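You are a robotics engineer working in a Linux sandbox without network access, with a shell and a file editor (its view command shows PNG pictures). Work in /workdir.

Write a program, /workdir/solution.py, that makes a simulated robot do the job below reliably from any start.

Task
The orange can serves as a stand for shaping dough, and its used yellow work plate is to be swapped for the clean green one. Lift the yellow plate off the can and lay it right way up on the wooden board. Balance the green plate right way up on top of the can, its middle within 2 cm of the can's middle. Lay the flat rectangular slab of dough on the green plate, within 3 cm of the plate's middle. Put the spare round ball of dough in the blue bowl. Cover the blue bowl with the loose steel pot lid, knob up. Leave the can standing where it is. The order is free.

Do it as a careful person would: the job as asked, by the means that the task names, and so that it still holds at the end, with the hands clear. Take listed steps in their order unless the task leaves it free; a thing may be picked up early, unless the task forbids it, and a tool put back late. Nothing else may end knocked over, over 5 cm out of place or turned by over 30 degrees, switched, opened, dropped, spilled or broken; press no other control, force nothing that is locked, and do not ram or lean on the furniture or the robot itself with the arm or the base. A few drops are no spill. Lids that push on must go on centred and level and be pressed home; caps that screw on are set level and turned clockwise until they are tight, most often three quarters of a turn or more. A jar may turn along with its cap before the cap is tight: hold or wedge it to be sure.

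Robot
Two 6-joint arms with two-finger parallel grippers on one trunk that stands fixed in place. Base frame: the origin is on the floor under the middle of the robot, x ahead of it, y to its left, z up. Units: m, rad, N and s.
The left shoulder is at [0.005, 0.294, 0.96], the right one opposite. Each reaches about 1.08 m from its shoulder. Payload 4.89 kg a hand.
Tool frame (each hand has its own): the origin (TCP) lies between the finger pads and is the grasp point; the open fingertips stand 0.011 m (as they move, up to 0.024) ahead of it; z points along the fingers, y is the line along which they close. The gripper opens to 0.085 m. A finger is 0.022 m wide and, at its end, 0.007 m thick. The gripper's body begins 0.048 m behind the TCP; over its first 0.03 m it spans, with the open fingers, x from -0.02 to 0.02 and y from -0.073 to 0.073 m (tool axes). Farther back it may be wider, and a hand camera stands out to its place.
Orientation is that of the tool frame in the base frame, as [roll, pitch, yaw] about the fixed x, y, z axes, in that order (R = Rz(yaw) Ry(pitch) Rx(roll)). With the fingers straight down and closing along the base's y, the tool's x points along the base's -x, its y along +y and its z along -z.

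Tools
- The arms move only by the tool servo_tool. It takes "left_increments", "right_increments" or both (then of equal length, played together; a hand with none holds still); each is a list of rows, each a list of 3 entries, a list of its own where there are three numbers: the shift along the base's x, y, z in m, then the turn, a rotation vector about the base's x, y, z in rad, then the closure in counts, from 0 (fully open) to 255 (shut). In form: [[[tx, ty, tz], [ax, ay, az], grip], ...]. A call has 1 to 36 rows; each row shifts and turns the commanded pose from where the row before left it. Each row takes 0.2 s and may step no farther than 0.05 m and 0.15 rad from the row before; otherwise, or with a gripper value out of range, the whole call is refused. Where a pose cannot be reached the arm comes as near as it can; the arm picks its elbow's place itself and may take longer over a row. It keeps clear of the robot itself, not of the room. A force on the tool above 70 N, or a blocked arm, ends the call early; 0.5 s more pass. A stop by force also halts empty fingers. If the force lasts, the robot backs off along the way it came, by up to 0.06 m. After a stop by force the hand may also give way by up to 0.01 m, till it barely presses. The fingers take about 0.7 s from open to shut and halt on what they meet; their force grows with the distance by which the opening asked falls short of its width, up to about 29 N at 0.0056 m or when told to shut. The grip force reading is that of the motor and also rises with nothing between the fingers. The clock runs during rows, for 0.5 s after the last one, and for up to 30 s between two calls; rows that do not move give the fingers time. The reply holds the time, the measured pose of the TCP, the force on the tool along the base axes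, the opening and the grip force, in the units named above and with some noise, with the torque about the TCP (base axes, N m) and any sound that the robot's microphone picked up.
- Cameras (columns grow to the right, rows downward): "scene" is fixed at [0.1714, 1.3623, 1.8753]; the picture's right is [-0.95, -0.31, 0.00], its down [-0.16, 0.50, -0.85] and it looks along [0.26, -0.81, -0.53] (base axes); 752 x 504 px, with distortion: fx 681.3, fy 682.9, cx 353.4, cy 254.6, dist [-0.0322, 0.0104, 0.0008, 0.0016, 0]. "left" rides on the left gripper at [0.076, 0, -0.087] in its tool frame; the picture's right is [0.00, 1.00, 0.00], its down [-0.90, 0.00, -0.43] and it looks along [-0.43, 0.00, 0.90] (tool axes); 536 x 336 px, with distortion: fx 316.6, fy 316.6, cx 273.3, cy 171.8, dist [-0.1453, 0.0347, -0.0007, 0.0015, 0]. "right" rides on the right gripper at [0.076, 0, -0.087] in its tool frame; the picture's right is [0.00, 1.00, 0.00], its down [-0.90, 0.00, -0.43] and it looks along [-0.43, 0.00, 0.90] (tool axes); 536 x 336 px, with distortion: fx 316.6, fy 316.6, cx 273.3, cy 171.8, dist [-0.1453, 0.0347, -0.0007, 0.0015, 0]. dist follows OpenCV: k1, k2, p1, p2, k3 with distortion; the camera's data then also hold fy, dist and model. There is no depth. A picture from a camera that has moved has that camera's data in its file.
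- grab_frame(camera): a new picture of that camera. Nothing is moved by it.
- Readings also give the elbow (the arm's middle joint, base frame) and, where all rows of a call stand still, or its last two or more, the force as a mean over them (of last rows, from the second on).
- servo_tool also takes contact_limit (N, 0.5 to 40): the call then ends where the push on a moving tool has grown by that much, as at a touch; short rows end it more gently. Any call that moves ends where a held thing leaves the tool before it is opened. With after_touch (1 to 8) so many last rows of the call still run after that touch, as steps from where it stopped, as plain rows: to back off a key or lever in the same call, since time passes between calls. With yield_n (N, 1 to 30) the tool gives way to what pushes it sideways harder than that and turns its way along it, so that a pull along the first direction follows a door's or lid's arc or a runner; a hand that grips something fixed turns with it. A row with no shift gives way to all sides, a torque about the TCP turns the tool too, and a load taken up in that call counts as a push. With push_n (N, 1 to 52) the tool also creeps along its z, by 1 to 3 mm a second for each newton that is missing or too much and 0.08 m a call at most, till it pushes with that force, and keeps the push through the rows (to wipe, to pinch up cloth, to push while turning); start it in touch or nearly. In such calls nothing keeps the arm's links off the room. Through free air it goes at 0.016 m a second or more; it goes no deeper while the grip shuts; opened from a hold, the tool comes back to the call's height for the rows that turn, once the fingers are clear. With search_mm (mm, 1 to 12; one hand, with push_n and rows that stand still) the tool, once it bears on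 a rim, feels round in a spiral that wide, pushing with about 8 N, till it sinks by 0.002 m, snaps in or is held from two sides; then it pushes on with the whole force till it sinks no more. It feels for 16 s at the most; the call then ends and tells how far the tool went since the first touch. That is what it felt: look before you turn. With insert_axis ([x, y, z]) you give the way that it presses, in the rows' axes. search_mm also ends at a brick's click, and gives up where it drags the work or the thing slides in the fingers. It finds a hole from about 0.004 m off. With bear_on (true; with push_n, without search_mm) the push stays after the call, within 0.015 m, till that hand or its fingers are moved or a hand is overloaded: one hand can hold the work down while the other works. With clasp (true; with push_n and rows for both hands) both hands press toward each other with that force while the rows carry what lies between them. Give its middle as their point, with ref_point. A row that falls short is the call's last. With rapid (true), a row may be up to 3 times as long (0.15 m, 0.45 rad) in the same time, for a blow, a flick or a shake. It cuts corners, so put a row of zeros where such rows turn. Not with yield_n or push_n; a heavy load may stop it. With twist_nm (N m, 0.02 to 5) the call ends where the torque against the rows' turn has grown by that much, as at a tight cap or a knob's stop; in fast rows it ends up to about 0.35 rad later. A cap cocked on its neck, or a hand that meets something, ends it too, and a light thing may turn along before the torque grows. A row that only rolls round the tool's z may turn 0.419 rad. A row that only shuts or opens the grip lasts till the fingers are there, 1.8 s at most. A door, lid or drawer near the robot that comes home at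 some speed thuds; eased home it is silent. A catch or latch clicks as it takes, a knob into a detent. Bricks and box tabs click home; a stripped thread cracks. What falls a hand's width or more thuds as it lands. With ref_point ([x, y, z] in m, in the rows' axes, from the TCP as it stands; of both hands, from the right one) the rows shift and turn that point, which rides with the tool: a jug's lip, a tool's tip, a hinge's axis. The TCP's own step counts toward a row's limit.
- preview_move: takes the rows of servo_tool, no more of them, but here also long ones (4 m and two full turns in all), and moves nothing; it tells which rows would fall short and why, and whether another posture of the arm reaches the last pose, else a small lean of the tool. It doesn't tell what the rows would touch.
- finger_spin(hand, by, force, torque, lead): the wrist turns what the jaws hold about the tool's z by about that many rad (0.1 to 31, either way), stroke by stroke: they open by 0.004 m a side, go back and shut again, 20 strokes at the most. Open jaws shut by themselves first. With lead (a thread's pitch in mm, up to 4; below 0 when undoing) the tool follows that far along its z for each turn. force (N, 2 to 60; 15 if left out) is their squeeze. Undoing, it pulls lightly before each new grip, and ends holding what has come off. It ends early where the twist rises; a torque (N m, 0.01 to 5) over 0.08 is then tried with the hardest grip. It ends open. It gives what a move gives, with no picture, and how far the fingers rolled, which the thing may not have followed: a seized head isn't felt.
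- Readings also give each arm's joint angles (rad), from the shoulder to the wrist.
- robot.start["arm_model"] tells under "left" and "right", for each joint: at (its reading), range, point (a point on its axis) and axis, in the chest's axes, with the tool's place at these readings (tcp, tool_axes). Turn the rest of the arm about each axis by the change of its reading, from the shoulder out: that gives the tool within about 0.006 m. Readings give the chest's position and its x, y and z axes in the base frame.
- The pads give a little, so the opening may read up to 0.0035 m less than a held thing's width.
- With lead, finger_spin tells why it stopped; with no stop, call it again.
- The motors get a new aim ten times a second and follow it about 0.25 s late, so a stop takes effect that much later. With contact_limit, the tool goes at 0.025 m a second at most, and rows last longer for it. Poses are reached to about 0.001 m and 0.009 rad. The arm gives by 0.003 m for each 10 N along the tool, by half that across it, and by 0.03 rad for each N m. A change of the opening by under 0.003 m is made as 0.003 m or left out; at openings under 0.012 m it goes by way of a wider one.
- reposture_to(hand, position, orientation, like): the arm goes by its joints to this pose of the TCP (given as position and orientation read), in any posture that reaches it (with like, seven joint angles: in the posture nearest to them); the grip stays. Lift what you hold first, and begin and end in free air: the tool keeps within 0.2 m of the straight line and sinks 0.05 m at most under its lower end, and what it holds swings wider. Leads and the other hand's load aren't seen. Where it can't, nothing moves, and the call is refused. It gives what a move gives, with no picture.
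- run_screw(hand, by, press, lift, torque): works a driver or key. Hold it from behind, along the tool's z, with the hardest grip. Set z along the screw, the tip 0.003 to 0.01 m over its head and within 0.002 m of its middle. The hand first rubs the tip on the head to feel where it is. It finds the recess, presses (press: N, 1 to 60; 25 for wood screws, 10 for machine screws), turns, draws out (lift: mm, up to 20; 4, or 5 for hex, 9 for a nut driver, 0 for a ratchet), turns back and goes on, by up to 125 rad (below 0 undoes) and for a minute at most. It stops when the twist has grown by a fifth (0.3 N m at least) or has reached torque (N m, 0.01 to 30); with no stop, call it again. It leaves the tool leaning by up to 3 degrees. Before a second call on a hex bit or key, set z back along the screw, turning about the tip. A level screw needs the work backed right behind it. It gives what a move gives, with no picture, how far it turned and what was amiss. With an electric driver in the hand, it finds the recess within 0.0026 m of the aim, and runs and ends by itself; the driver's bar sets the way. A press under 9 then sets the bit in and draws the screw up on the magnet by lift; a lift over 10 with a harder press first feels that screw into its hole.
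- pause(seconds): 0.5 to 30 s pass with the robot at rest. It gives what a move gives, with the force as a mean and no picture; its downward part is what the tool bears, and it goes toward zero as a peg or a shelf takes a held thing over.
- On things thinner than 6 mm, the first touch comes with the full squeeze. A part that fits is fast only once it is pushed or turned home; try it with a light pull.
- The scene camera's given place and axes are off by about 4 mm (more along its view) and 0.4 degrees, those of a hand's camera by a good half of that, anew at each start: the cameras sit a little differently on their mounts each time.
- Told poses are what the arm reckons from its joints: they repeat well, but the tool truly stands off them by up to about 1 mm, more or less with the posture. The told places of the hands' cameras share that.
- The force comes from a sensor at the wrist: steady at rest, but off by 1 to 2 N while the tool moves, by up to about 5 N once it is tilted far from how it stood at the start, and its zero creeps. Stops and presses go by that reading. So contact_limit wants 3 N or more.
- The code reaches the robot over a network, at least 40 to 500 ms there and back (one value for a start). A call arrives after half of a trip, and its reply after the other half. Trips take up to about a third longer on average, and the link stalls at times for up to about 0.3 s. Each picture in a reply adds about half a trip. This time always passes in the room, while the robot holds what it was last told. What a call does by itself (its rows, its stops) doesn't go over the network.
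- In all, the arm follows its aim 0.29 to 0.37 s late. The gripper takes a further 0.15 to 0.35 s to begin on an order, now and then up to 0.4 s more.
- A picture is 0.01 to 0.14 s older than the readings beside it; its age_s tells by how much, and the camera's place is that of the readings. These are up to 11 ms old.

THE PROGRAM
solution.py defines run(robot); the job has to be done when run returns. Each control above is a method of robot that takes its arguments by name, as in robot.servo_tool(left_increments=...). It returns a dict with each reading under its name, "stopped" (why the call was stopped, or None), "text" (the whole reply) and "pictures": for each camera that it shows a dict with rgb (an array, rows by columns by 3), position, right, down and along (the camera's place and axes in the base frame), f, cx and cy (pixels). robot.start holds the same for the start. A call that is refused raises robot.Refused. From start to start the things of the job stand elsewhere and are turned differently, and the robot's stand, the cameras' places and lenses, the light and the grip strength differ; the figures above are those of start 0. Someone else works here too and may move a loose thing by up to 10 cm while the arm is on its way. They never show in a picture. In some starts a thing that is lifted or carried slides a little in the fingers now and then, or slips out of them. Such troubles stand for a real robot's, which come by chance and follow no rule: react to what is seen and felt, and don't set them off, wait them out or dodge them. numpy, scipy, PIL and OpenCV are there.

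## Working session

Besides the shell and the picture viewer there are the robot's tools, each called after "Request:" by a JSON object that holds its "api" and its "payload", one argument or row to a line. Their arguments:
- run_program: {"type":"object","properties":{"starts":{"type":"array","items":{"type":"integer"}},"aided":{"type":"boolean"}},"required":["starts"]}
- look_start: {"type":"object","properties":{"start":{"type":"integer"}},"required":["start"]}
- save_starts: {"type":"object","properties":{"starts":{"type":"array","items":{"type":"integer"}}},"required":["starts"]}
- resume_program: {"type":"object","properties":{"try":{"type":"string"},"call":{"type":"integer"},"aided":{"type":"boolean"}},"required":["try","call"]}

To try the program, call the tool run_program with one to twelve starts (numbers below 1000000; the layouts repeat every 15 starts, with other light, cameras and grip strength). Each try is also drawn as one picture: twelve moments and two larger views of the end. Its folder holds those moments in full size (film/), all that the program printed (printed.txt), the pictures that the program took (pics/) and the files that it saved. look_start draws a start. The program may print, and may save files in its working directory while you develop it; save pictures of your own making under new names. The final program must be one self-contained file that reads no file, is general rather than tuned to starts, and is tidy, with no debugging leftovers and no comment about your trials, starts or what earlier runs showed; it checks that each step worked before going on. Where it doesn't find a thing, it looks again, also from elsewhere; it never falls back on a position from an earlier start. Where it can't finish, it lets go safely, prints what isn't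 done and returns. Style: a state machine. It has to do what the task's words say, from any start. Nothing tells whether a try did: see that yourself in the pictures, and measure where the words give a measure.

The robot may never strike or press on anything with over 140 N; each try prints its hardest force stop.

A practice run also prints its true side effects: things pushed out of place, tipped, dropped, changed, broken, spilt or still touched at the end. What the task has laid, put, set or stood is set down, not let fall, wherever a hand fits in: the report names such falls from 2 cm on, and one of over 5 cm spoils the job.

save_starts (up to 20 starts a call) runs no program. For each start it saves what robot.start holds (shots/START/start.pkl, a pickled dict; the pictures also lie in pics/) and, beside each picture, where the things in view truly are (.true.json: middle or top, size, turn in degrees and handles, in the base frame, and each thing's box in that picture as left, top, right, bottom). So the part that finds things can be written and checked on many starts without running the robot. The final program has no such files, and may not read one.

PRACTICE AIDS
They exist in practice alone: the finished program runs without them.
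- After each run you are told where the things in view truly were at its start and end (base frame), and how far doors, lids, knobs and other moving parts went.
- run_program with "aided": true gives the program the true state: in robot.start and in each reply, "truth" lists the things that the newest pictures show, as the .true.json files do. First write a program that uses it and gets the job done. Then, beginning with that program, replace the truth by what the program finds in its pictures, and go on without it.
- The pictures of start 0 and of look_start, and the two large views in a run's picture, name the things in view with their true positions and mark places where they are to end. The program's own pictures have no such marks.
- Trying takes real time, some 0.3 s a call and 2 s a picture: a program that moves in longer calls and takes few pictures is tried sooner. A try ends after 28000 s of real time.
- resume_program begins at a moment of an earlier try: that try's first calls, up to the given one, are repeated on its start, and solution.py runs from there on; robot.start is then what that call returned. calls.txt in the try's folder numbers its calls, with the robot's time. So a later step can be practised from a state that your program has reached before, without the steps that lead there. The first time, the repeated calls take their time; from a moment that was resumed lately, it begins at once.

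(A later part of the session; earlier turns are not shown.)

```bash
cd /workdir && cat dev/c_plan.py
```

```text
# ---------------------------------------------------------------- grasps, placements, routes

RIM_SLOPE = np.radians(22.5)    # the tool's pitch at which a pinched plate hangs level
RIM_MID = PLATE_H - 0.0012      # height of the middle of the rim's edge
PINCH = 0.014 * UP              # where the pads bear on a held thing, in the tool frame
STANDOFF = 0.05                 # length of the guarded approach
GOOD_GAP = 0.012                # more clearance than this earns nothing
LEAST_GAP = 0.0015


@dataclass
class Poses:
    """A batch of candidate tool poses with their cost (in metres of clearance)."""
    p: np.ndarray
    R: np.ndarray
    cost: np.ndarray
    style: np.ndarray   # candidates of one style hold the thing in the same way
    width: np.ndarray   # opening with which the fingers come or go

    def __getitem__(self, index):
        return Poses(*(field[index] for field in (self.p, self.R, self.cost, self.style, self.width)))

    def following(self, before, after):
        """The same poses relative to a thing that has moved."""
        swing = after.R @ before.R.T
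        return replace(self, p=after.p + (self.p - before.p) @ swing.T, R=swing @ self.R)


def grid(*axes):
    """All combinations of the axes, and an index that ignores the first of them."""
    mesh = [m.ravel() for m in np.meshgrid(*axes, indexing="ij")]
    return *mesh, np.arange(len(mesh[0])) % (len(mesh[0]) // len(axes[0]))


def rim_grasps(plate):
    """Pinches of a plate's rim, along its slope or, near the counter, more steeply."""
    around, steeper, flip, depth, style = grid(np.radians(np.arange(0, 360, 5)), np.radians([0, 5, 10, 15]),
                                               [1, -1], [0.024, 0.021, 0.018])
    inward, normal = heading(around) @ plate.R.T, plate.R[:, 2]
    pitch = (RIM_SLOPE + steeper)[:, None]
    pointing = np.cos(pitch) * inward - np.sin(pitch) * normal
    above = np.sin(pitch) * inward + np.cos(pitch) * normal
    width = np.where(steeper > 0.1, 0.018, 0.026)
    p = (plate.at(RIM_MID) - PLATE_R * inward + (depth - fingertip(0.005))[:, None] * pointing
         + np.where(steeper > 0.1, 0.0045, 0.0005)[:, None] * above)
    cost = 0.04 * steeper + 1.0 * (0.024 - depth)
    return Poses(p, tool_frame(flip[:, None] * above, pointing), cost, style, width)


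def leaning_frames(normal, closing, lean, roll):
    """Tool frames that point down the normal, leant about the closing line and rolled along it."""
    lean, roll = lean[:, None], roll[:, None]
    pointing = -np.cos(lean) * normal + np.sin(lean) * np.cross(closing, normal)
    return tool_frame(closing, np.cos(roll) * pointing + np.sin(roll) * closing)


LEANS = np.radians(np.arange(-60, 61, 7.5))


def slab_grasps(slab):
    """Pinches across the slab's width or, where there is no room for that, its length."""
    half_turn, lengthwise, lean, roll, shift, spare, style = grid(
        [0, np.pi], [0, 1], LEANS, np.radians([-8, -4, 0, 4, 8]), [-1, -0.5, 0, 0.5, 1], [0.011, 0.02])
    closing = heading(half_turn + np.pi / 2 * (1 - lengthwise)) @ slab.R.T
    normal = slab.R[:, 2]
    R = leaning_frames(normal, closing, lean, roll)
    size = np.where(lengthwise, SLAB[0], SLAB[1])
    width = np.minimum(size + spare, FULL_OPEN)
    shift = shift * np.where(lengthwise, 0.006, 0.011)
    height = 0.003 + 0.011 * np.abs(np.sin(lean)) + (size / 2 + 0.008) * np.abs(np.sin(roll))
    contact = slab.p + shift[:, None] * np.cross(closing, normal) + (height + 0.005 * np.cos(lean))[:, None] * normal
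    p = contact - (fingertip(size) - 0.005)[:, None] * R[..., 2]
    cost = (0.012 * lengthwise + 0.004 * lean ** 2 + 0.04 * np.abs(roll) + 0.4 * np.abs(shift)
            + 0.15 * (0.02 - spare))
    return Poses(p, R, cost, style, width)[(lengthwise == 0) | ((roll == 0) & (spare > 0.015))]


def ball_grasps(ball):
    """Pinches low on the ball, best across its own x, since it slides out over its thin side."""
    around, lean, roll, style = grid(np.radians(np.arange(0, 360, 10)), LEANS, np.radians([-8, 0, 8]))
    R = leaning_frames(UP, heading(around), lean, roll)
    height = 0.0015 + 0.011 * np.abs(np.sin(lean)) + 0.04 * np.abs(np.sin(roll))
    depth = np.minimum((0.013 - height) / -R[:, 2, 2], 0.013)
    p = ball.p + 0.013 * UP - (fingertip(2 * BALL_R) - depth)[:, None] * R[..., 2]
    cost = 0.014 * lean ** 2 + 0.05 * np.abs(roll) + 0.006 * np.cos(around - ball.yaw) ** 4
    return Poses(p, R, cost, style, np.full(len(p), 0.072))


def knob_grasps(lid):
    around, lean, style = grid(np.radians(np.arange(0, 360, 10)), LEANS[2:-2])
    R = leaning_frames(lid.R[:, 2], heading(around) @ lid.R.T, lean, 0 * lean)
    p = lid.at(LID_H - KNOB_H) - (fingertip(2 * KNOB_R) - 0.0075) * R[..., 2]
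    return Poses(p, R, 0.006 * lean ** 2, style, np.full(len(p), 0.055))


def pushing_poses(slab, ahead):
    """Poses of the shut fingers just behind the slab, to push it through its middle."""
    spin, lean, roll, style = grid(np.arange(4) * np.pi / 2, LEANS, np.radians([-45, -30, -15, 0, 15, 30, 45]))
    R = leaning_frames(UP, heading(spin) @ slab.R.T, lean, roll)
    height = 0.003 + 0.011 * np.abs(R[:, 2, 0]) + 0.007 * np.abs(R[:, 2, 1])
    behind = 1 / np.max(np.abs(ahead @ slab.R) / (SLAB / 2 + 0.016))
    tip = slab.p - behind * ahead + height[:, None] * UP
    poses = Poses(tip - fingertip(0) * R[..., 2], R, 0.004 * (lean ** 2 + roll ** 2), style, 0 * lean)
    return poses[(R[..., 2] @ ahead > -0.2) & (R[:, 2, 2] < -0.45)]


def grasps(thing):
    makers = {"slab": slab_grasps, "ball": ball_grasps, "lid": knob_grasps}
    return makers.get(thing.name, rim_grasps)(thing)


def relative(thing, p, R):
    """A thing's pose in the frame of a tool at (p, R)."""
    return Thing(thing.name, (thing.p - p) @ R, R.T @ thing.R)


def absolute(held, p, R):
    return Thing(held.name, p + R @ held.p, R @ held.R)


def swung(held, rotvec):
    """A held thing after it has turned between the pads."""
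    return Thing(held.name, PINCH + turn(rotvec) @ (held.p - PINCH), turn(rotvec) @ held.R)


def expected_hold(thing, p, R):
    """The pose that a thing takes in the tool once the pads have squared it up."""
    held = relative(thing, p, R)
    normal = held.R[:, 2]
    if thing.name in PLATES:
        flip = np.sign(normal[1])
        square = np.array([0, flip * np.cos(RIM_SLOPE), -np.sin(RIM_SLOPE)])
        pivot = held.at(RIM_MID) + PLATE_R * unit(normal[2] * normal - UP)
    else:
        square = unit(normal * [1, 0, 1])
        pivot = held.at(SLAB[2] / 2)
    swing = turn(np.cross(normal, square))
    return Thing(thing.name, pivot * [1, 0, 1] + swing @ (held.p - pivot), swing @ held.R)


def load_spheres(held):
    spheres = thing_spheres(held.name)
    spheres[:, :3] = held.p + spheres[:, :3] @ held.R.T
    return spheres


def held_width(held):
    if held.name == "slab":
        return float(SLAB[np.argmax(np.abs(held.R[1]))])
    return {"ball": 2 * BALL_R - 0.004, "lid": 2 * KNOB_R}.get(held.name, 0.005)


def release_width(held):
    return min(held_width(held) + {"slab": 0.014, "lid": 0.014, "ball": 0.011}.get(held.name, 0.008), FULL_OPEN)


def placements(held, spots):
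    """Tool poses that set the held thing on one of the spots, given as rows (x, y, z, cost)."""
    spots = np.asarray(spots, float)
    around = np.radians(np.arange(0, 360, 7.5))
    if held.name == "ball":
        around, spot, lean, roll, _ = grid(around[::2], range(len(spots)), LEANS[2:-2], np.radians([-24, -12, 0, 12, 24]))
        R = leaning_frames(UP, heading(around), lean, roll)
        p = spots[spot, :3] + (BALL_H / 2 + 0.01 * np.abs(np.sin(roll)))[:, None] * UP - R @ held.at(BALL_H / 2)
        cost = 0.002 * lean ** 2 + 0.01 * np.abs(roll)
    else:
        dips = np.radians({"slab": [0], "lid": [0, -4, 4]}.get(held.name, [0, 3, 6, 10]))
        around, spot, dip, _ = grid(around, range(len(spots)), dips)
        downward = np.diag([1.0, -1.0, -1.0])
        level = righting(unit(downward @ held.R[:, 2] * [1, held.name != "slab", 1])) @ downward
        hinge = unit(np.cross(UP, level[:, 2]))
        R = turn(around[:, None] * UP) @ turn(dip[:, None] * hinge) @ level
        foot = BOWL_R if held.name == "lid" else PLATE_FOOT_R
        p = spots[spot, :3] + (foot * np.abs(np.sin(dip)))[:, None] * UP - R @ held.p
        cost = 0.06 * np.abs(dip)
    return Poses(p, R, cost + spots[spot, 3], spot, np.full(len(p), release_width(held)))


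def merit(gap, cost):
    return np.where(gap > LEAST_GAP, np.minimum(gap, GOOD_GAP) + 0.02 * np.minimum(gap, 0.05) - cost, -np.inf)


def way_out(name, p, R):
    """Where the tool waits before it takes a thing, and where it goes after letting go."""
    back = -R[..., 2]
    return p + STANDOFF * (unit(back - 0.05 * UP) if name in PLATES else back)


def rate_grasps(space, thing, options, support):
    score = np.full(len(options.p), -np.inf)
    for width in np.unique(options.width):
        index = np.flatnonzero(options.width == width)
        p, R = options.p[index], options.R[index]
        gap = space.clearance(p, R, width, touch=(thing.name,) if thing.name in PLATES else (thing.name, support))
        for part in (0.5, 1.0):
            live = gap > LEAST_GAP
            waiting = p + part * (way_out(thing.name, p, R) - p)
            gap[live] = np.minimum(gap[live], space.clearance(waiting[live], R[live], width, touch=(thing.name,)))
        if thing.name in PLATES:
            live = gap > LEAST_GAP
            shut = space.clearance(p[live], R[live], 0.005, touch=(thing.name,))
            gap[live] = np.minimum(gap[live], shut + 0.003)
        score[index] = merit(gap, options.cost[index])
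    return score


def rate_pushes(space, slab, options, push):
    space, body = space.without("slab"), thing_spheres("slab")
    swept = slab.p + body[:, :3] @ slab.R.T + np.linspace(0.1, 1.1, 6)[:, None, None] * push
    if space.distance(swept, len(body), ("counter",)).min() < 0.011 or swept[..., 0].min() < space.room.front + 0.02:
        return np.full(len(options.p), -np.inf)
    return np.min([rate_grasps(space, slab, replace(options, p=options.p + part * push), "counter")
                   for part in np.linspace(0, 1, 4)], axis=0)


def rate_placements(space, held, options, support):
    p, R, width = options.p, options.R, float(options.width[0])
    space, load = space.without(held.name), load_spheres(held)
    gap = space.clearance(p, R, width, load, touch=(support, "counter"))
    for at, carried in ((way_out(held.name, p, R), None), (p + 0.03 * UP, load)):
        live = gap > LEAST_GAP
        gap[live] = np.minimum(gap[live], space.clearance(at[live], R[live], width, carried, touch=(support,)))
    return merit(gap, options.cost)


def glide(a, b):
    """Poses on the straight line from a to b, yawing apart from tipping so that a load stays level."""
    swing = b[1] @ a[1].T
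    yaw = np.arctan2(swing[1, 0] - swing[0, 1], swing[0, 0] + swing[1, 1])
    rest = Rotation.from_matrix(turn(-yaw * UP) @ swing).as_rotvec()
    steps = max(np.linalg.norm(b[0] - a[0]) / 0.006, (abs(yaw) + np.linalg.norm(rest)) / 0.03)
    t = np.linspace(0, 1, int(steps) + 2)[:, None]
    return a[0] + t * (b[0] - a[0]), turn(t * yaw * UP) @ turn(t * rest) @ a[1]


def sweep(arm, a, b):
    """Poses from a to b with every joint turning evenly."""
    qa, qb = arm.joints(*a)[0], arm.joints(*b)[0]
    steps = np.max(np.abs(qb - qa) / [0.008, 0.008, 0.012, 0.02, 0.02, 0.03])
    return arm.pose(np.linspace(qa, qb, int(steps) + 2))


JOINT_EFFORT = np.array([1, 1, 1, 0.6, 0.6, 0.3])
MARGIN = 0.018                      # clearance kept on the way wherever there is room for it
SWAY = 0.45                         # how far a load may swing between the pads on the way
CELL, CELL_YAW = 0.01, 0.13         # lattice on which ways out of tight places are sought
MOVES = [(*step, 0) for step in product((-1, 0, 1), repeat=3) if 0 < np.abs(step).sum() < 3] + [(0, 0, 0, 1), (0, 0, 0, -1)]


class Router:
    """Finds a clear way for one arm between two tool poses."""

    def __init__(self, space, width, held=None):
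        self.space, self.width, self.load = space, width, held and load_spheres(held)
        self.sway = held and np.vstack([load_spheres(swung(held, [0, angle, 0]))[::2] for angle in (-SWAY, SWAY)])
        self.narrows = np.zeros((0, 4))    # places (x, y, z, gap) at which less than the margin will do
        self.random = np.random.default_rng(0)

    def gaps(self, p, R):
        """The clearance at poses. Where a load would strike only if it swung, the place counts as narrow."""
        gap = self.space.clearance(p, R, self.width, self.load)
        if self.load is None:
            return gap
        spare = self.space.distance(p[:, None] + self.sway[:, :3] @ R.transpose(0, 2, 1)) - self.sway[:, 3]
        return np.minimum(gap, 0.013 + np.maximum(spare.min(-1), 0))

    def allow(self, poses):
        p, R = map(np.array, zip(*poses))
        self.narrows = np.vstack([self.narrows, np.column_stack([p, self.gaps(p, R)])])

    def leg(self, a, b):
        if self.load is None and np.trace(a[1].T @ b[1]) < 2.9:
            return sweep(self.space.arm, a, b)
        return glide(a, b)

    def clear_count(self, p, R):
        """How many leading poses are smooth in the joints and keep their distance."""
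        jumps = np.abs(np.diff(self.space.arm.joints(p, R)[0], axis=0)).max(-1) > 0.2
        count = int(np.argmax(jumps)) + 1 if jumps.any() else len(p)
        for first in range(0, count, 20):
            part = np.arange(first, min(first + 20, count))
            away = np.linalg.norm(p[part, None] - self.narrows[:, :3], axis=-1)
            need = np.min(self.narrows[:, 3] - 0.001 + 0.25 * np.maximum(away - 0.02, 0), axis=1)
            tight = self.gaps(p[part], R[part]) < np.minimum(need, MARGIN)
            if tight.any():
                return int(part[np.argmax(tight)])
        return count

    def is_clear(self, a, b):
        p, R = self.leg(a, b)
        return self.clear_count(p, R) == len(p)

    def escape(self, pose):
        """The roomiest way from a pose up into open air, by a best-first search over shifts and yaws."""
        def poses(cells):
            cells = np.array(cells)
            return pose[0] + CELL * cells[:, :3], turn(CELL_YAW * cells[:, 3:] * UP) @ pose[1]

        start = (0, 0, 0, 0)
        own_gap = self.gaps(*poses([start]))[0]
        open_air = (COUNTER_TOP + 0.2 - pose[0][2]) / CELL
        came_from, queue = {start: None}, [(0.0, 0.0, own_gap, start)]
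        while queue and len(came_from) < 25000:
            batch = [heappop(queue) for _ in range(min(1 + len(came_from) // 100, 20, len(queue)))]
            fresh = {}
            for _, cost, gap, cell in batch:
                if cell[2] >= open_air and gap > MARGIN:
                    trail = [cell]
                    while came_from[trail[-1]]:
                        trail.append(came_from[trail[-1]])
                    return list(zip(*poses(trail[::-1])))
                for move in MOVES:
                    new = tuple(map(sum, zip(cell, move)))
                    if new not in came_from:
                        came_from[new] = cell
                        fresh[new] = cost, np.linalg.norm(move), gap
            for (cell, (cost, length, before)), gap in zip(fresh.items(), self.gaps(*poses([*fresh, start]))):
                if gap > min(0.003, before):
                    cost += length * (1 + (0.016 / max(gap, 0.003)) ** 3)
                    heappush(queue, (cost + 3 * max(open_air - cell[2], 0), cost, gap, cell))
        return None

    def grow(self, tree, goal):
        """Adds to a tree of routes the clear part of a leg toward a pose. Returns whether it got there."""
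        joints = self.space.arm.joints
        q = joints(*map(np.array, zip(*(route[-1] for route in tree))))[0]
        route = tree[int(np.argmin(np.abs(q - joints(*goal)[0]) @ JOINT_EFFORT))]
        p, R = self.leg(route[-1], goal)
        count = self.clear_count(p, R)
        last = count - 1 if count == len(p) else count - 4
        if last > 0:
            tree.append(route + [(p[last], R[last])])
        return count == len(p)

    def cross(self, a, b):
        """Corner poses of a way through open air, found by two random trees that grow till they meet."""
        trees, ends = ([[a]], [[b]]), (a, b)
        if self.grow(trees[0], b):
            return [a, b]
        for n in range(300):
            own, other, near, far = trees[n % 2], trees[1 - n % 2], ends[n % 2], ends[1 - n % 2]
            t, size = self.random.random(), len(own)
            p = near[0] + t * (far[0] - near[0]) + self.random.normal([-0.04, 0, 0.03], [0.06, 0.06, 0.04])
            yaw = self.random.normal(0, 1.5 * n / 100)
            self.grow(own, (p, turn(yaw * UP) @ (near if t < 0.5 else far)[1]))
            if len(own) > size and self.grow(other, own[-1][-1]):
                log('    rrt', n)  # DEV
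                return trees[0][-1] + trees[1][-1][-2::-1]
        return None

    def find(self, a, b):
        """The legs of a way from a to b, each as dense poses, or None."""
        self.allow([a, b])
        route = [a, b]
        if not self.is_clear(a, b):
            out = self.escape(a)
            back = out and self.escape(b)
            middle = back and self.cross(out[-1], back[-1])
            if not middle:
                return None
            self.allow(out + back)
            route = out[:-1] + middle + back[-2::-1]
        legs = []
        while len(route) > 1:
            skip = next((k for k in range(len(route) - 1, 1, -1) if self.is_clear(route[0], route[k])), 1)
            legs.append(self.leg(route[0], route[skip]))
            route = route[skip:]
        return legs
```

```bash
cd /workdir && sed -n 1,330p dev/d_eyes.py
```

```text
# ---------------------------------------------------------------- pictures

COLOURS = {  # ranges of hue (degrees) and saturation once the picture's greys are neutral
    "yellow": (62, 105, 0.12, 1), "green": (115, 160, 0.06, 1), "can": (15, 42, 0.17, 1),
    "bowl": (-150, -95, 0.055, 1), "board": (40, 64, 0.10, 0.23), "slab": (48, 115, 0.028, 0.11),
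}


def smooth_patches(shade):
    """A map of the wide patches without fine detail, such as the steel lid before the speckled stone."""
    detail = np.abs(cv2.GaussianBlur(shade, (0, 0), 1.2) - cv2.GaussianBlur(shade, (0, 0), 2.4))
    detail = cv2.GaussianBlur(detail, (0, 0), 1.5)
    smooth = (detail < 0.005 + np.percentile(detail, 12)).astype(np.float32)
    narrow, wide = (cv2.getStructuringElement(cv2.MORPH_ELLIPSE, (size, size)) for size in (9, 17))
    return cv2.dilate(cv2.erode(smooth, narrow), wide)


def enclosed(mask):
    """The pixels that a mask's patches wrap around, without the mask itself."""
    hulls = np.zeros(mask.shape, np.uint8)
    patches = cv2.morphologyEx(mask.astype(np.uint8), cv2.MORPH_OPEN, np.ones((3, 3)))
    for contour in cv2.findContours(patches, cv2.RETR_EXTERNAL, cv2.CHAIN_APPROX_SIMPLE)[0]:
        cv2.fillConvexPoly(hulls, cv2.convexHull(contour), 1)
    return (hulls > 0) & ~mask


def colour_maps(rgb):
    """For each thing a map of the pixels that have its colour, and maps of greyness, darkness and texture."""
    rgb = cv2.GaussianBlur(np.asarray(rgb, np.float32), (0, 0), 0.7) + 2
    sample = np.log(rgb[::4, ::4].reshape(-1, 3))
    sample, grey = sample[(sample.min(1) > np.log(55)) & (sample.max(1) < np.log(245))], np.full(3, np.log(140))
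    for tolerance in (0.3, 0.12):
        neutral = sample[np.ptp(sample - grey, axis=1) < tolerance]
        if len(neutral) > 100:
            grey = np.median(neutral - neutral.mean(1, keepdims=True), axis=0) + np.median(neutral)
    red, green, blue = cv2.split(rgb / np.exp(grey).astype(np.float32))
    total = red + green + blue
    hue = np.degrees(np.arctan2(green - blue, red - green))
    saturation = np.hypot(green - blue, red - green) / (total + 0.1)
    masks = {name: (hue > h0) & (hue < h1) & (saturation > s0) & (saturation < s1)
             for name, (h0, h1, s0, s1) in COLOURS.items()}
    masks["green"] &= total > 0.5
    masks["slab"] &= total > 0.9
    grey_in_bowl = enclosed((hue < -60) & (saturation > 0.05)) & (total > 0.8) & (saturation < 0.05)
    masks["ball"] = masks["slab"] | (grey_in_bowl & (cv2.blur(masks["slab"].astype(np.float32), (41, 41)) > 0.05))
    masks["lid"] = (total < 1.7) & (saturation < 0.1)
    masks["grey"] = (total > 1.2) & (saturation < 0.04)
    maps = {name: mask.astype(np.float32) for name, mask in masks.items()}
    for name in PLATES:
        maps[name] = cv2.morphologyEx(maps[name], cv2.MORPH_CLOSE, np.ones((5, 5)))
    shade = -np.log(total / 3)
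    rough = cv2.morphologyEx(shade, cv2.MORPH_GRADIENT, np.ones((3, 3)))
    return dict(maps, shade=shade, rough=rough, disc=smooth_patches(shade))


class Picture:
    """One picture with its camera and the parts of the robot that may stand in front of it."""

    def __init__(self, camera, shot, mount, robot_spheres):
        self.camera, self.shot, self.maps = camera, shot, colour_maps(shot["rgb"])
        self.place(mount)
        self.robot = robot_spheres[np.linalg.norm(robot_spheres[:, :3] - self.eye, axis=1) > robot_spheres[:, 3] + 0.01]

    def place(self, mount):
        """Corrects the camera's told pose by the shift and turn of its mount, in its own axes."""
        told = np.array([self.shot[axis] for axis in ("right", "down", "along")])
        self.eye = self.shot["position"] + mount[:3] @ told
        self.axes = told @ turn(mount[3:] @ told).T

    def grain(self, points):
        """The size of a pixel at points in the room."""
        return np.linalg.norm(points - self.eye, axis=-1) / self.shot["f"]

    def pixels(self, points):
        local = (points - self.eye) @ self.axes.T
        x, y = (np.clip(local[..., k] / np.maximum(local[..., 2], 1e-6), -2, 2) for k in (0, 1))
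        k1, k2, p1, p2, _ = self.shot["dist"]
        r2 = np.minimum(x * x + y * y, 1.8)
        radial = 1 + r2 * (k1 + k2 * r2)
        column = self.shot["f"] * (x * radial + 2 * p1 * x * y + p2 * (r2 + 2 * x * x)) + self.shot["cx"]
        row = self.shot["fy"] * (y * radial + 2 * p2 * x * y + p1 * (r2 + 2 * y * y)) + self.shot["cy"]
        return column, row

    def read(self, name, points):
        """One of the maps at points in the room; NaN outside the picture."""
        return map_coordinates(self.maps[name], self.pixels(points)[::-1], order=1, cval=np.nan)

    def shows(self, points, things=()):
        """Which points are in the picture and hidden neither by the robot nor by one of the things."""
        far = np.linalg.norm(self.eye - points, axis=-1)
        sight = (self.eye - points) / far[..., None]
        shown = np.isfinite(self.read("shade", points)) & (far > 0.06)
        offset = self.robot[:, None, :3] - points[shown]
        ahead = dot(offset, sight[shown])
        along = np.clip(ahead, 0, far[shown])
        shown[shown] = (dot(offset, offset) - 2 * along * ahead + along ** 2 > self.robot[:, 3:] ** 2).all(0)
        steps = np.concatenate([np.arange(0.002, 0.012, 0.002), np.arange(0.012, 0.36, 0.006)])[:, None]
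        for thing in things:
            near = shown & (np.linalg.norm(np.cross(thing.p - points, sight), axis=-1) < 0.17)
            if near.any():
                rays = points[near] + np.minimum(steps, far[near])[..., None] * sight[near]
                shown[near] = (thing_distance(thing, rays) > np.minimum(0.3 * steps - 0.0025, 0.004)).all(0)
        return shown


def lattice(x, y, z):
    return np.stack(np.broadcast_arrays(x, y, z), -1)


def measure_room(pictures):
    """Finds the line where the counter ends above the orange cupboards, and its seam with the side wall."""
    x = np.arange(0.25, 0.75, 0.002)
    lines = lattice(x[:, None], np.linspace(-0.25, 0.5, 40), COUNTER_TOP - 0.026)
    score = np.zeros(len(x))
    for picture in pictures:
        up = unit(np.cross(lines - picture.eye, [0, 1, 0])) * picture.grain(lines)[..., None]
        step = sum(picture.read("can", lines - k * up) * (1 - picture.read("can", lines + k * up))
                   * picture.read("grey", lines + 3 * k * up) for k in (1, 2, 4))
        score += np.where(picture.shows(lines), np.nan_to_num(step), 0).mean(1)
    front = x[np.argmax(score)]

    picture = min(pictures, key=lambda candidate: candidate.eye[1])
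    y = np.arange(-0.75, -0.15, 0.002)
    lines = lattice(front + np.arange(0.04, 0.4, 0.005), y[:, None], COUNTER_TOP + UPSTAND_H)
    shade = np.where(picture.shows(lines), picture.read("shade", lines), np.nan)
    rough = np.abs(np.diff(shade, axis=1, append=np.nan))
    seam = sum(np.clip(shade - np.roll(shade, k, 0), low, high) for k, low, high in ((7, 0, 0.4), (3, 0, 0.2), (-4, -0.1, 0.1)))
    smooth_wall = np.exp(-sum(np.roll(rough, k, 0) for k in (7, 11, 15)) / 0.06)
    speckled_stone = np.minimum(sum(np.roll(rough, -k, 0) for k in (3, 6)) / 0.05, 1)
    return Room(float(front), float(y[np.argmax(np.nan_to_num(seam * smooth_wall * speckled_stone).mean(1))]))


# ---------------------------------------------------------------- outlines

def rings(*profile):
    return np.vstack([radius * heading(np.arange(48) * np.pi / 24) + height * UP for radius, height in profile])


def rounded_box(size, radius):
    ball = unit([v for v in product((-1, 0, 1), repeat=3) if any(v)])
    corners = np.array(list(product((-1, 1), repeat=3))) * (size / 2 - radius) + size[2] / 2 * UP
    return (corners[:, None] + radius * ball).reshape(-1, 3)


SHAPES = {  # points whose hull has the outline of each thing's coloured part; of the lid, that is its knob
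    **dict.fromkeys(PLATES, rings((PLATE_FOOT_R + 0.001, 0), (PLATE_R, PLATE_H - 0.004), (PLATE_R - 0.001, PLATE_H - 0.0015))),
    "can": rings((CAN_R - 0.0005, 0.004), (CAN_R - 0.0005, CAN_H - 0.003)),
    "bowl": rings((0.031, 0), (0.052, 0.015), (0.061, 0.032), (BOWL_R + 0.001, BOWL_H - 0.004), (BOWL_R, BOWL_H - 0.001)),
    "board": rounded_box(BOARD, 0.003),
    "lid": rings((KNOB_R - 0.001, LID_H - KNOB_H - 0.0005), (KNOB_R - 0.0025, LID_H - 0.001)),
    "ball": rings((0.018, 0), (0.0255, 0.006), (BALL_R, 0.015), (0.026, 0.025), (0.018, 0.033), (0.008, BALL_H)),
    "slab": rounded_box(SLAB, 0.005),
}
LID_RIM = rings((LID_R, 0.002))
OFF_COLOUR = {"can": ((0.05, 0.088), (0.106, 1)), "bowl": ((-1, 0.008),)}    # heights without a clean edge
OUTLINE_POINTS = 60


def squashed(held, width):
    """The shape of a held thing, which is as narrow as the fingers' opening if it is dough."""
    shape, axis = SHAPES[held.name], held.R[1]
    strain = np.clip(1 - width / held_width(held), 0, 0.3) if held.name in DOUGH else 0
    return shape - strain * np.outer((shape - shape.mean(0)) @ axis, axis)


def outline(thing, eye, shape):
    """Evenly spaced points on the outline of a shape on a thing as seen from a place, and their outward normals."""
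    rays = thing.p + shape @ thing.R.T - eye
    ahead = unit(rays.mean(0))
    flat = rays @ righting(ahead).T
    flat = flat[:, :2] / np.maximum(flat[:, 2:], 0.005)
    ring = cv2.convexHull(flat.astype(np.float32), returnPoints=False).ravel()
    ring = np.append(ring, ring[0])
    gone = np.concatenate([[0], np.cumsum(np.linalg.norm(np.diff(flat[ring], axis=0), axis=1))])
    index = np.interp((np.arange(OUTLINE_POINTS) + 0.5) / OUTLINE_POINTS * gone[-1], gone, np.arange(len(ring)))
    a, b = rays[ring[index.astype(int)]], rays[ring[index.astype(int) + 1]]
    normals = unit(np.cross(a, b))
    return eye + a + (index % 1)[:, None] * (b - a), -np.sign(normals @ ahead)[:, None] * normals


def find_edges(picture, part, points, normals, span):
    """How far out along each normal a part's colour, or the knob's darkness, ends; NaN where it does not."""
    step = np.maximum(span / 8, 0.7 * picture.grain(points))
    samples = points + (np.arange(-11.5, 12)[:, None] * step)[..., None] * normals
    profile = 2.2 * picture.read("shade", samples) if part == "lid" else picture.read(part, samples)
    windows = np.lib.stride_tricks.sliding_window_view(profile, 8, axis=0)
    contrast = np.nan_to_num(windows[..., :4].mean(-1) - windows[..., 4:].mean(-1))
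    best = np.argmax(contrast - 0.02 * np.abs(np.arange(-8, 9))[:, None], axis=0), np.arange(len(points))
    drops = np.maximum(-np.diff(windows[best], axis=-1), 1e-6)
    return np.where(contrast[best] > 0.55, (best[0] - 8 + drops @ np.arange(-3, 4) / drops.sum(-1)) * step, np.nan)


def leverage(points, normals, origin):
    """How far each point moves along its normal for a small shift and turn about an origin."""
    return np.hstack([normals, np.cross(points - origin, normals)])


def freedom(shift, swing, pivot=0 * UP):
    """Covariance of a pose that may shift (m) and turn (rad) by so much about a point beside it."""
    spread = np.eye(6)
    spread[:3, 3:] = np.cross(np.eye(3), pivot)
    spread *= np.concatenate([np.broadcast_to(shift, 3), np.broadcast_to(swing, 3)])
    return spread @ spread.T


LYING = freedom((0.03, 0.03, 0.0007), (0.01, 0.01, 0.5))
ADRIFT = freedom((0.03, 0.03, 0.02), (0.3, 0.3, 0.5))
JITTER = freedom((0.0007, 0.0007, 0.0), (0.0, 0.0, 0.01))


@dataclass
class Sighting:
    """Where a thing's edges lie in one picture, measured from its outline at the pose that fits them."""
    picture: Picture
    thing: Thing
    points: np.ndarray
    normals: np.ndarray
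    out: np.ndarray
    in_view: float      # the share of the outline that nothing hides
    roughness: float    # how far the true shape may depart from the model

    @property
    def matched(self):
        return len(self.out) / OUTLINE_POINTS

    @property
    def is_close(self):
        return self.picture.grain(self.thing.p) < 0.0013

    @property
    def confirms(self):
        return self.matched > max(0.55 * self.in_view, 0.2)

    @property
    def refutes(self):
        return self.in_view > 0.45 and self.matched < 0.35 * self.in_view

    def noise(self):
        """Covariance of the edges' errors: their own, and a shift and a swelling of the whole outline."""
        grain = self.picture.grain(self.thing.p)
        shared = np.column_stack([self.normals, np.ones(len(self.out))]) * (self.roughness + 0.6 * grain)
        return shared @ shared.T + np.eye(len(self.out)) * (2 * self.roughness + 1.5 * grain) ** 2


def sight(picture, guess, others, leeway, shape=None, part=None):
    """Draws a thing's outline onto its edges in one picture, starting from a guess."""
    thing, grain, part = guess, picture.grain(guess.p), part or guess.name
    shape = SHAPES[part] if shape is None else shape
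    roughness = {"ball": 0.0015, "disc": 0.001}.get(part, 0.0005)
    leeway = leeway + freedom(0.0015 + grain, 0.01)
    tolerance = 0.00075 + 1.5 * roughness + 1.2 * grain
    slopes = leverage(*outline(guess, picture.eye, shape), guess.p)
    widest = min(2 * np.sqrt(dot(slopes @ leeway, slopes).max()), 0.02)
    for span in (*np.geomspace(widest, 0.003, 2 + int(widest / 0.005)), 0.003):
        points, normals = outline(thing, picture.eye, shape)
        shown, heights = picture.shows(points, others), (points - thing.p) @ thing.R[:, 2]
        for low, high in OFF_COLOUR.get(thing.name, ()):
            shown &= (heights < low) | (heights > high)
        out = np.where(shown, find_edges(picture, part, points, normals, span), np.nan)
        found = np.abs(out) < tolerance
        seen = Sighting(picture, thing, points[found], normals[found], out[found], shown.mean(), roughness)
        found = np.isfinite(out)
        if found.sum() < 6:
            break
        slopes, out, change = leverage(points[found], normals[found], thing.p), out[found], np.zeros(6)
        for _ in range(4):
            weighted = leeway @ slopes.T / (2 * tolerance ** 2 * (1 + ((slopes @ change - out) / (0.5 * tolerance + span - 0.003)) ** 2))
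            change = np.linalg.solve(weighted @ slopes + np.eye(6), weighted @ out - thing.minus(guess))
        thing = thing.plus(change)
    return seen


def ball_misfits(picture, ball, others, yaws):
    """How badly the lopsided ball's outline fits at each heading of its thin side; zeros where too little shows."""
    points, normals = outline(ball, picture.eye, SHAPES["ball"])
    out = find_edges(picture, "ball", points, normals, 0.006)
    found = np.isfinite(out) & picture.shows(points, others)
    if found.mean() < 0.7:
        return 0 * yaws
    radial, normals, out = (points[found] - ball.p) * [1, 1, 0] / BALL_R, normals[found], out[found]
    around = np.arctan2(radial[:, 1], radial[:, 0]) - yaws[:, None]
    wider = 0.0003 * np.cos(2 * around - 0.8) + 0.0012 * np.cos(3 * around - 2.2)
    lower = 0.0037 * np.cos(around - 0.15) + 0.0023 * np.cos(2 * around)
    misses = out - wider * dot(radial, normals) + lower * np.linalg.norm(radial, axis=1) * normals[:, 2]
    shared = np.column_stack([normals, np.ones(len(out))])
    return np.abs(misses - misses @ shared @ np.linalg.pinv(shared, 0.01)).mean(1)


def evidence(sightings):
    """How strongly sightings speak for a pose: found outline counts for it, missing outline against it."""
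    return sum(s.matched - 1.2 * (s.in_view - s.matched) for s in sightings)


# ---------------------------------------------------------------- keeping track

SEATS = {  # support: (how far from its middle it bears a thing, the height at which it does)
    "board": (0.12, dict.fromkeys((*PLATES, *DOUGH, "lid"), BOARD[2])),
    "can": (CAN_R, dict.fromkeys((*PLATES, *DOUGH), CAN_H)),
    "bowl": (0.04, {**dict.fromkeys(PLATES, 0.053), **dict.fromkeys(DOUGH, 0.006), "lid": BOWL_H + 0.001}),
    **dict.fromkeys(PLATES, (0.06, dict.fromkeys(DOUGH, 0.009))),
}
LEAST_EVIDENCE = 0.18
SLIPS = np.array([(0, 0, 0), (0.2, 0, 0), (-0.2, 0, 0), *((0, angle, 0) for angle in (0.3, -0.3, 0.6, -0.6, 0.9, -0.9))])
MOUNTS = {"left": freedom(0.002, 0.0035), "right": freedom(0.002, 0.0035), "scene": freedom(0.005, 0.007)}
SLOTS = {key: slice(6 * k, 6 * k + 6) for k, key in enumerate((*MOUNTS, *SHAPES))}


def seat(support, name):
    """The place for the middle of a thing's underside in the middle of a support."""
    return support.at(SEATS[support.name][1][name])


def levelled(thing, height):
    return Thing(thing.name, np.array([*thing.p[:2], height]), righting(thing.R[:, 2]) @ thing.R)


def sunk(thing):
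    """How far a pose would put a thing into the counter."""
    return max(COUNTER_TOP - (thing.p + SHAPES[thing.name] @ thing.R.T)[:, 2].min(), 0)


def surfaced(thing, eye):
    """A thing drawn out of the counter along the line of sight."""
    return replace(thing, p=thing.p + (eye - thing.p) * sunk(thing) / (eye - thing.p)[2])


class Eyes:
    """A Kalman filter over the poses of the things and the errors of the cameras' mounts."""
```

```bash
cd /workdir && sed -n 331,700p dev/d_eyes.py; cat dev/e_rig.py
```

```text
    def __init__(self, rig):
        self.rig = rig
        self.things = {}        # last known poses
        self.doubted = set()    # things that have since been missed there
        self.seen = set()       # things that the newest look has confirmed
        self.certain = set()    # things that have fitted well, from close by or in several pictures, since found
        self.carried = {}       # things that move with a hand, in its tool frame; the held one first
        self.carrier = None
        self.unseen = {}        # for each missing thing, the places that no picture has shown since
        self.mounts = {camera: np.zeros(6) for camera in MOUNTS}
        self.covariance = block_diag(*MOUNTS.values(), *[LYING] * len(SHAPES))
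        self.pictures = self.develop(rig.reading["pictures"])
        self.room = measure_room(self.pictures)

    def knows(self, name):
        return name in self.things and name not in self.doubted

    def others(self, name):
        return [thing for thing in self.things.values() if thing.name != name and (self.knows(thing.name) or thing.name in self.carried)]

    def develop(self, shots):
        robot = np.vstack([self.rig.hull(hand, fingers=True) for hand in HANDS]) * [1, 1, 1, 1.2]
        return [Picture(camera, shot, self.mounts[camera], robot) for camera, shot in shots.items()]

    def look(self, *cameras):
        self.pictures = self.develop({camera: self.rig.picture(camera) for camera in cameras})
        self.update()

    def expect(self, thing, leeway):
        """Forgets what was known of a thing, and expects it near a pose."""
        slot = SLOTS[thing.name]
        self.things[thing.name] = thing
        self.covariance[slot] = self.covariance[:, slot] = 0
        self.covariance[slot, slot] = leeway

    def settled(self, thing):
        """A thing laid level on whatever lies under it."""
        heights = [seat(other, thing.name)[2] for other in self.others(thing.name) if self.bears(other, thing.name, thing.p)]
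        height = max((z for z in heights if z < thing.p[2] + 0.015), default=COUNTER_TOP)
        return levelled(thing, height)

    @staticmethod
    def bears(support, name, points):
        reach, heights = SEATS.get(support.name, (0, {}))
        return (name in heights) & (np.linalg.norm((points - support.p)[..., :2], axis=-1) < reach)

    def surprise(self, seen):
        """The slopes, misses and covariance of sightings of one thing against what is believed."""
        thing, slopes, misses = self.things[seen[0].thing.name], [], []
        for s in seen:
            rows, own = np.zeros((len(s.out), len(self.covariance))), leverage(s.points, s.normals, s.thing.p)
            rows[:, SLOTS[thing.name]] = own
            rows[:, SLOTS[s.picture.camera]] = -leverage(s.points, s.normals, s.picture.eye) @ block_diag(*[s.picture.axes.T] * 2)
            slopes.append(rows)
            misses.append(s.out - own @ thing.minus(s.thing))
        slopes = np.vstack(slopes)
        return slopes, np.concatenate(misses), slopes @ self.covariance @ slopes.T + block_diag(*(s.noise() for s in seen))

    def is_surprising(self, sighting):
        _, misses, spread = self.surprise([sighting])
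        return np.mean(misses ** 2 / np.diag(spread)) > 2.5

    def absorb(self, seen):
        slopes, misses, spread = self.surprise(seen)
        gain = np.linalg.solve(spread, slopes @ self.covariance).T
        change = gain @ misses
        self.covariance -= gain @ spread @ gain.T
        for camera in MOUNTS:
            self.mounts[camera] += change[SLOTS[camera]]
        for name, thing in self.things.items():
            self.things[name] = thing.plus(change[SLOTS[name]])
        for picture in self.pictures:
            picture.place(self.mounts[picture.camera])
        self.doubted.discard(seen[0].thing.name)
        self.seen.add(seen[0].thing.name)
        if evidence(seen + [s for s in seen if s.is_close]) > 1.4:
            self.certain.add(seen[0].thing.name)

    def sightings(self, guess, leeway, shape=None):
        others = [thing for thing in self.things.values() if thing.name != guess.name]
        return [sight(picture, guess, others, leeway, shape) for picture in self.pictures]

    def track(self, name):
        """Follows a thing from where it was last. Returns the evidence that a search has to beat, or None."""
        slot = SLOTS[name]
        self.covariance[slot, slot] += JITTER
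        seen = self.sightings(self.things[name], self.covariance[slot, slot])
        lead = max(seen, key=lambda s: s.in_view ** 2 / s.picture.grain(s.thing.p))
        if lead.confirms and lead.matched > 0.45 and self.is_surprising(lead):
            self.expect(self.things[name], self.covariance[slot, slot] + 0.1 * LYING)
        good = [s for s in seen if s.confirms and not self.is_surprising(s)]
        if good and not lead.refutes:
            self.absorb(good)
        elif lead.refutes and lead.picture.camera != "scene":
            self.doubted.add(name)
        if lead.in_view > 0.4 and lead.matched < 0.65 * lead.in_view:
            return max(evidence(seen), 0) + 2 * LEAST_EVIDENCE
        return None

    def track_carried(self, name):
        """Finds how a thing lies in the hand, where it may have slid, swung or drooped."""
        p, R = self.rig.pose(self.carrier)
        shape = squashed(self.carried[name], self.rig.width(self.carrier)) if name == next(iter(self.carried)) else None
        finds = []
        for slip in SLIPS:
            guess = absolute(swung(self.carried[name], slip), p, R)
            leeway = freedom(0.004, 0.12, p + R @ PINCH - guess.p)
            seen = self.sightings(guess, leeway, shape)
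            if name == "lid":
                seen += [sight(s.picture, guess, [], leeway, LID_RIM, "disc") for s in seen if s.picture.camera == self.carrier]
            finds.append((evidence(seen) - 0.2 * np.linalg.norm(slip), guess, leeway, seen))
            if sum(s.matched for s in seen) > 0.8 * sum(s.in_view for s in seen) - 0.05:
                break
        score, guess, leeway, seen = max(finds, key=lambda find: find[0])
        good = [replace(s, roughness=0.003) if name in DOUGH and s.picture.camera == self.carrier else s for s in seen if s.confirms]
        if good and score > 0:
            self.expect(guess, leeway)
            self.absorb(good)
            self.carried[name] = relative(self.things[name], p, R)
        elif any(s.refutes for s in seen):
            self.doubted.add(name)

    def places(self, name, spacing=0.012):
        """Points on the counter and on the other things at which a thing could lie."""
        counter = (self.room.corner + lattice(np.arange(0.02, 0.5, spacing)[:, None], np.arange(0.04, 0.86, spacing), 0)).reshape(-1, 3)
        found = [counter]
        for support, (_, heights) in SEATS.items():
            if name in heights and self.knows(support):
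                above = counter[self.bears(self.things[support], name, counter)]
                found.append(lattice(above[:, 0], above[:, 1], seat(self.things[support], name)[2]))
            elif name in heights and name in PLATES:
                found.append(counter + heights[name] * UP)
        return np.vstack(found)

    def is_vacant(self, name, places, height=None):
        """Whether no other thing is where this one would be, at half its height or at the given one."""
        points = places + (height or SHAPES[name][:, 2].max() / 2) * UP
        return reduce(np.minimum, (thing_distance(other, points) for other in self.others(name)), np.ones(places.shape[:-1])) > 0.002

    def guesses(self, name, count=5):
        """Poses at which the pictures show much of a thing's colour, and little of it around."""
        middle = (SHAPES[name][:, 2].min() + SHAPES[name][:, 2].max()) / 2 * UP
        rim = outline(Thing(name, 0 * UP, np.eye(3)), 10 * UP, SHAPES[name])[0][::5]
        body = np.vstack([middle + 0.75 * (rim - middle), middle + 0.35 * (rim[::2] - middle)])
        halo = rim + 0.014 * unit(rim * [1, 1, 0])
        places = self.places(name)
        places = places[sum(np.nan_to_num(picture.read(name, places[:, None] + body[::2])).sum(1) for picture in self.pictures) > 1]
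        places = places[self.is_vacant(name, places) & self.is_vacant(name, places, 0.003)]
        turns = turn(np.radians(np.arange(0, 180, 20 if name in ("board", "slab") else 180))[:, None] * UP)
        score = np.zeros((len(places), len(turns)))
        for picture, (points, weight) in product(self.pictures, ((body, 1.0), (halo, -0.7))):
            score += weight * np.nan_to_num(picture.read(name, places[:, None, None] + points @ turns.transpose(0, 2, 1))).mean(-1)
        found = []
        while len(found) < count and score.max(initial=0) > 0.15:
            i, k = np.unravel_index(np.argmax(score), score.shape)
            score[np.linalg.norm(places - places[i], axis=1) < 0.015] = 0
            found.append(Thing(name, places[i], turns[k]))
        return found

    def is_plausible(self, thing, seen):
        """Rules out poses inside other things, dough that is the other piece or a glow, and a knob without a lid."""
        if sunk(thing) > (0.025 if thing.name in PLATES else 0.005) or not self.is_vacant(thing.name, thing.p):
            return False
        if thing.name in DOUGH:
            eye, middle = seen.picture.eye, thing.at(0.015)
            if any(np.linalg.norm(np.cross(self.things[rival].at(0.015) - eye, unit(middle - eye))) < 0.025
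                   for rival in self.seen & set(DOUGH) - {thing.name}):
                return False
            inside, outside = (seen.picture.read("shade", seen.points + k * seen.normals) for k in (-0.007, 0.007))
            return np.mean(inside < outside - 0.1) > 0.5
        if thing.name == "lid":
            disc = thing.p + rings((0.045, 0.013), (0.07, 0.008)) @ thing.R.T
            smooth = seen.picture.read("rough", disc[seen.picture.shows(disc, self.others("lid"))]) < 0.05
            return smooth.sum() > max(0.55 * len(smooth), 20)
        return True

    def search(self, name, bar):
        """Seeks a thing all over the newest pictures, lying level or anyhow, with evidence that beats the bar."""
        guesses = self.guesses(name) + ([self.things[name]] if name in self.things else [])
        guesses += [Thing(name, lattice(*rider.p[:2], COUNTER_TOP), np.eye(3)) for rider in self.others(name)
                    if name in ("can", "bowl") and rider.name in (*PLATES, "lid") and rider.p[2] > COUNTER_TOP + 0.04]
        best = None
        for (leeway, handicap), guess in product(((LYING, 0.0), (ADRIFT, 0.3)), guesses):
            lead = max(self.sightings(guess, leeway), key=lambda s: evidence([s]))
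            thing = lead.thing if handicap else levelled(lead.thing, guess.p[2])
            if lead.matched < max(0.7 * lead.in_view, 0.2) or not self.is_plausible(thing, lead):
                continue
            if handicap and self.knows(name) and not lead.is_close:
                continue
            thing = surfaced(thing, lead.picture.eye)
            seen = self.sightings(thing, leeway if handicap else 0.01 * LYING)
            good = [s for s in seen if s.confirms]
            score = evidence(seen) - handicap * len(good)
            if good and score > bar:
                best, bar = (thing, leeway, good), score
        if best:
            log('    found', name, best[0].p.round(3), 'adrift' if best[1] is ADRIFT else '', round(bar, 2), [(s.picture.camera[0], round(s.matched, 2), round(float(s.in_view), 2)) for s in best[2]])  # DEV
            self.certain.discard(name)
            self.expect(*best[:2])
            self.absorb(best[2])

    def is_mistaken(self, name, rival):
        """Whether the shape of the other piece of dough fits this one clearly better."""
        thing, others = self.things[name], [other for other in self.others(name) if other.name != rival]
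        own = max(self.sightings(thing, JITTER), key=lambda s: s.in_view / s.picture.grain(thing.p))
        guesses = (Thing(rival, thing.p, turn(k * np.pi / 4 * UP)) for k in range(4))
        return (0.7 < own.in_view > own.matched + 0.1
                and any(evidence([sight(own.picture, guess, others, LYING)]) > evidence([own]) + 0.15 for guess in guesses))

    def tell_dough_apart(self):
        for name, rival in (DOUGH, DOUGH[::-1]):
            if name in self.seen and self.is_mistaken(name, rival):
                log('    mistaken', name)  # DEV
                self.things.pop(name)
                self.things.pop(rival, None)
                self.seen -= set(DOUGH)
                self.doubted -= set(DOUGH)
                self.search(rival, LEAST_EVIDENCE)
                self.search(name, LEAST_EVIDENCE)

    def upholds_something(self, support):
        """Whether a thing is seen high up on a support, which therefore must still be there."""
        return any(name in self.seen and name not in self.carried and height > 0.04
                   and np.linalg.norm(self.things[name].p - support.at(height)) < 0.012
                   for name, height in SEATS.get(support.name, (0, {}))[1].items())

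    def is_covered(self, name):
        """Whether this is the ball with the lid close above it, in whose shadow no picture tells of it."""
        if name != "ball" or not (self.knows("ball") and self.knows("lid")):
            return False
        offset = self.things["lid"].p - self.things["ball"].p
        return np.hypot(*offset[:2]) < LID_R + BALL_R and offset[2] > BALL_H

    def update(self):
        self.seen = set()
        for name, hold in self.carried.items():
            self.expect(absolute(hold, *self.rig.pose(self.carrier)), ADRIFT)
        for name in self.carried:
            self.track_carried(name)
        loose = [name for name in SHAPES if name not in self.carried and not self.is_covered(name)]
        bars = {name: self.track(name) for name in loose if name in self.things}
        for name in loose:
            if bars.get(name) or not self.knows(name):
                self.search(name, bars.get(name) or LEAST_EVIDENCE)
        if not any(name in self.carried or (name in self.certain and self.knows(name)) for name in DOUGH):
            self.tell_dough_apart()
        self.doubted -= {name for name in self.doubted if self.upholds_something(self.things[name])}
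        self.unseen = {name: self.still_unseen(name) for name in loose if not self.knows(name)}

    def orient_ball(self):
        """Turns the ball's x toward its thin side."""
        if "ball" not in self.seen or "ball" in self.carried:
            return
        ball, yaws = self.things["ball"], np.radians(np.arange(0, 360, 10))
        misfits = sum(ball_misfits(picture, ball, self.others("ball"), yaws) for picture in self.pictures)
        if misfits.any():
            self.things["ball"] = replace(ball, R=turn(yaws[np.argmin(misfits)] * UP))
        log('  ball yaw', np.degrees(self.things["ball"].yaw).round())  # DEV

    def still_unseen(self, name):
        places = self.unseen[name] if name in self.unseen else self.places(name, 0.02)
        places = places[self.is_vacant(name, places) & (places[:, 0] < self.room.front + 0.42)]
        for picture in self.pictures:
            if picture.camera != "scene":
                places = places[~picture.shows(places + 0.01 * UP, self.others(name)) | (picture.grain(places) > 0.002)]
        return places

    def hiding_place(self, name):
        """The middle of the largest patch not yet seen, the more likely the nearer to where the thing was."""
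        places = self.unseen.get(name, ())
        if len(places) == 0:
            places = self.places(name, 0.04)
        apart = np.linalg.norm(places[:, None] - places, axis=-1)
        last = self.things[name].p if name in self.things else self.room.corner + [0.2, 0.35, 0]
        best = np.argmax((apart < 0.045).sum(1) * np.exp(-np.linalg.norm(places - last, axis=1) / 0.1))
        self.unseen[name] = places[apart[best] > 0.03]
        return places[best]

    def take_up(self, hand, held, riders):
        """Notes that a thing, and what lies on it, moves with a hand from now on."""
        base = self.things[held.name]
        self.carrier = hand
        self.carried = {held.name: held}
        for name in riders:
            self.carried[name] = absolute(relative(self.things[name], base.p, base.R), held.p, held.R)

    def let_go(self):
        """Expects the carried things to rest below where they were last, until a picture shows them."""
        carried, self.carried = self.carried, {}
        for name, hold in carried.items():
            self.expect(self.settled(absolute(hold, *self.rig.pose(self.carrier))), 0.04 * LYING + freedom(0.001, 0.01))
            self.doubted.discard(name)
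        self.doubted.update(carried)

# ---------------------------------------------------------------- the robot

class Setback(Exception):
    """A step did not go as planned."""


def paced(p, R, pace):
    """One pose a row along a path, easing in and out. `pace` (m a row) is one value or one for each pose."""
    spin = Rotation.from_matrix(R[1:] @ R[:-1].transpose(0, 2, 1)).magnitude()
    length = np.maximum(np.linalg.norm(np.diff(p, axis=0), axis=1), 0.3 * spin) + 1e-9
    gone = np.cumsum(length)
    pace = np.minimum(np.broadcast_to(pace, len(p))[1:], 0.008 + 0.5 * np.minimum(gone - length, gone[-1] - gone))
    clock = np.concatenate([[0], np.cumsum(length / pace)])
    ticks = np.linspace(0, clock[-1], int(np.ceil(clock[-1])) + 1)[1:]
    points = np.column_stack([np.interp(ticks, clock, p[:, k]) for k in range(3)])
    return points, Slerp(clock, Rotation.from_matrix(R))(ticks).as_matrix()


class Rig:
    """The robot's controls in terms of poses, with its latest readings."""

    def __init__(self, robot):
        self.robot = robot
        self.reading = dict(robot.start)
        chest = np.array(self.reading["chest position"])
        self.arms = {hand: Arm(hand, self.reading["arm_model"][hand], chest) for hand in HANDS}
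        self.asked = {hand: self.width(hand) for hand in HANDS}
        self.cradling = set()    # hands that keep whatever opening they have, since any correction is a jolt

    def pose(self, hand):
        return (np.array(self.reading[f"{hand}_position"]),
                Rotation.from_euler("xyz", self.reading[f"{hand}_orientation"]).as_matrix())

    def width(self, hand):
        return self.reading[f"{hand}_grip_width"]

    def squeeze(self, hand):
        return self.reading[f"{hand}_finger_force"]

    def steady_squeeze(self, hand):
        forces = []
        for _ in range(4):
            self.pause()
            forces.append(self.squeeze(hand))
        return np.median(forces)

    def hull(self, hand, fingers=False):
        return self.arms[hand].hull(*self.pose(hand), self.width(hand), fingers)

    def picture(self, camera):
        return dev_shot(self, camera)  # DEV
        return self.robot.grab_frame(camera=camera)["pictures"][camera]

    def pause(self):
        self.reading.update(self.robot.pause(seconds=0.5))

    def ask(self, hand, width):
        """Sets the opening for the moves to come."""
        self.asked[hand] = width
        self.cradling.discard(hand)

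    def play(self, hand, points, frames, **guards):
        """Moves through poses, one row each. Returns why it stopped early, or None."""
        p, R = self.pose(hand)
        shifts = np.diff(np.vstack([p, points]), axis=0)
        frames = np.concatenate([R[None], frames])
        turns = Rotation.from_matrix(frames[1:] @ frames[:-1].transpose(0, 2, 1)).as_rotvec()
        for first in range(0, len(shifts), 36):
            width = self.width(hand) if hand in self.cradling else self.asked[hand]
            closure = int(np.clip(round(255 * (1 - width / FULL_OPEN)), 0, 255))
            rows = [[shift.tolist(), spin.tolist(), closure] for shift, spin in zip(shifts[first:first + 36], turns[first:])]
            reply = self.robot.servo_tool(**{f"{hand}_increments": rows}, **guards)
            self.reading.update(reply)
            if reply["stopped"]:
                return reply["stopped"]
        return None

    def straight(self, hand, p, R, pace, **guards):
        return self.play(hand, *paced(*glide(self.pose(hand), (p, R)), pace), **guards)

    def open_to(self, hand, width, shift=0 * UP):
        """Sets the opening, shifting the tool meanwhile, and waits for the fingers."""
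        self.ask(hand, width)
        p, R = self.pose(hand)
        rows = 4 if shift.any() else 1
        return self.play(hand, np.tile(p + shift, (rows, 1)), np.tile(R, (rows, 1, 1)))
```

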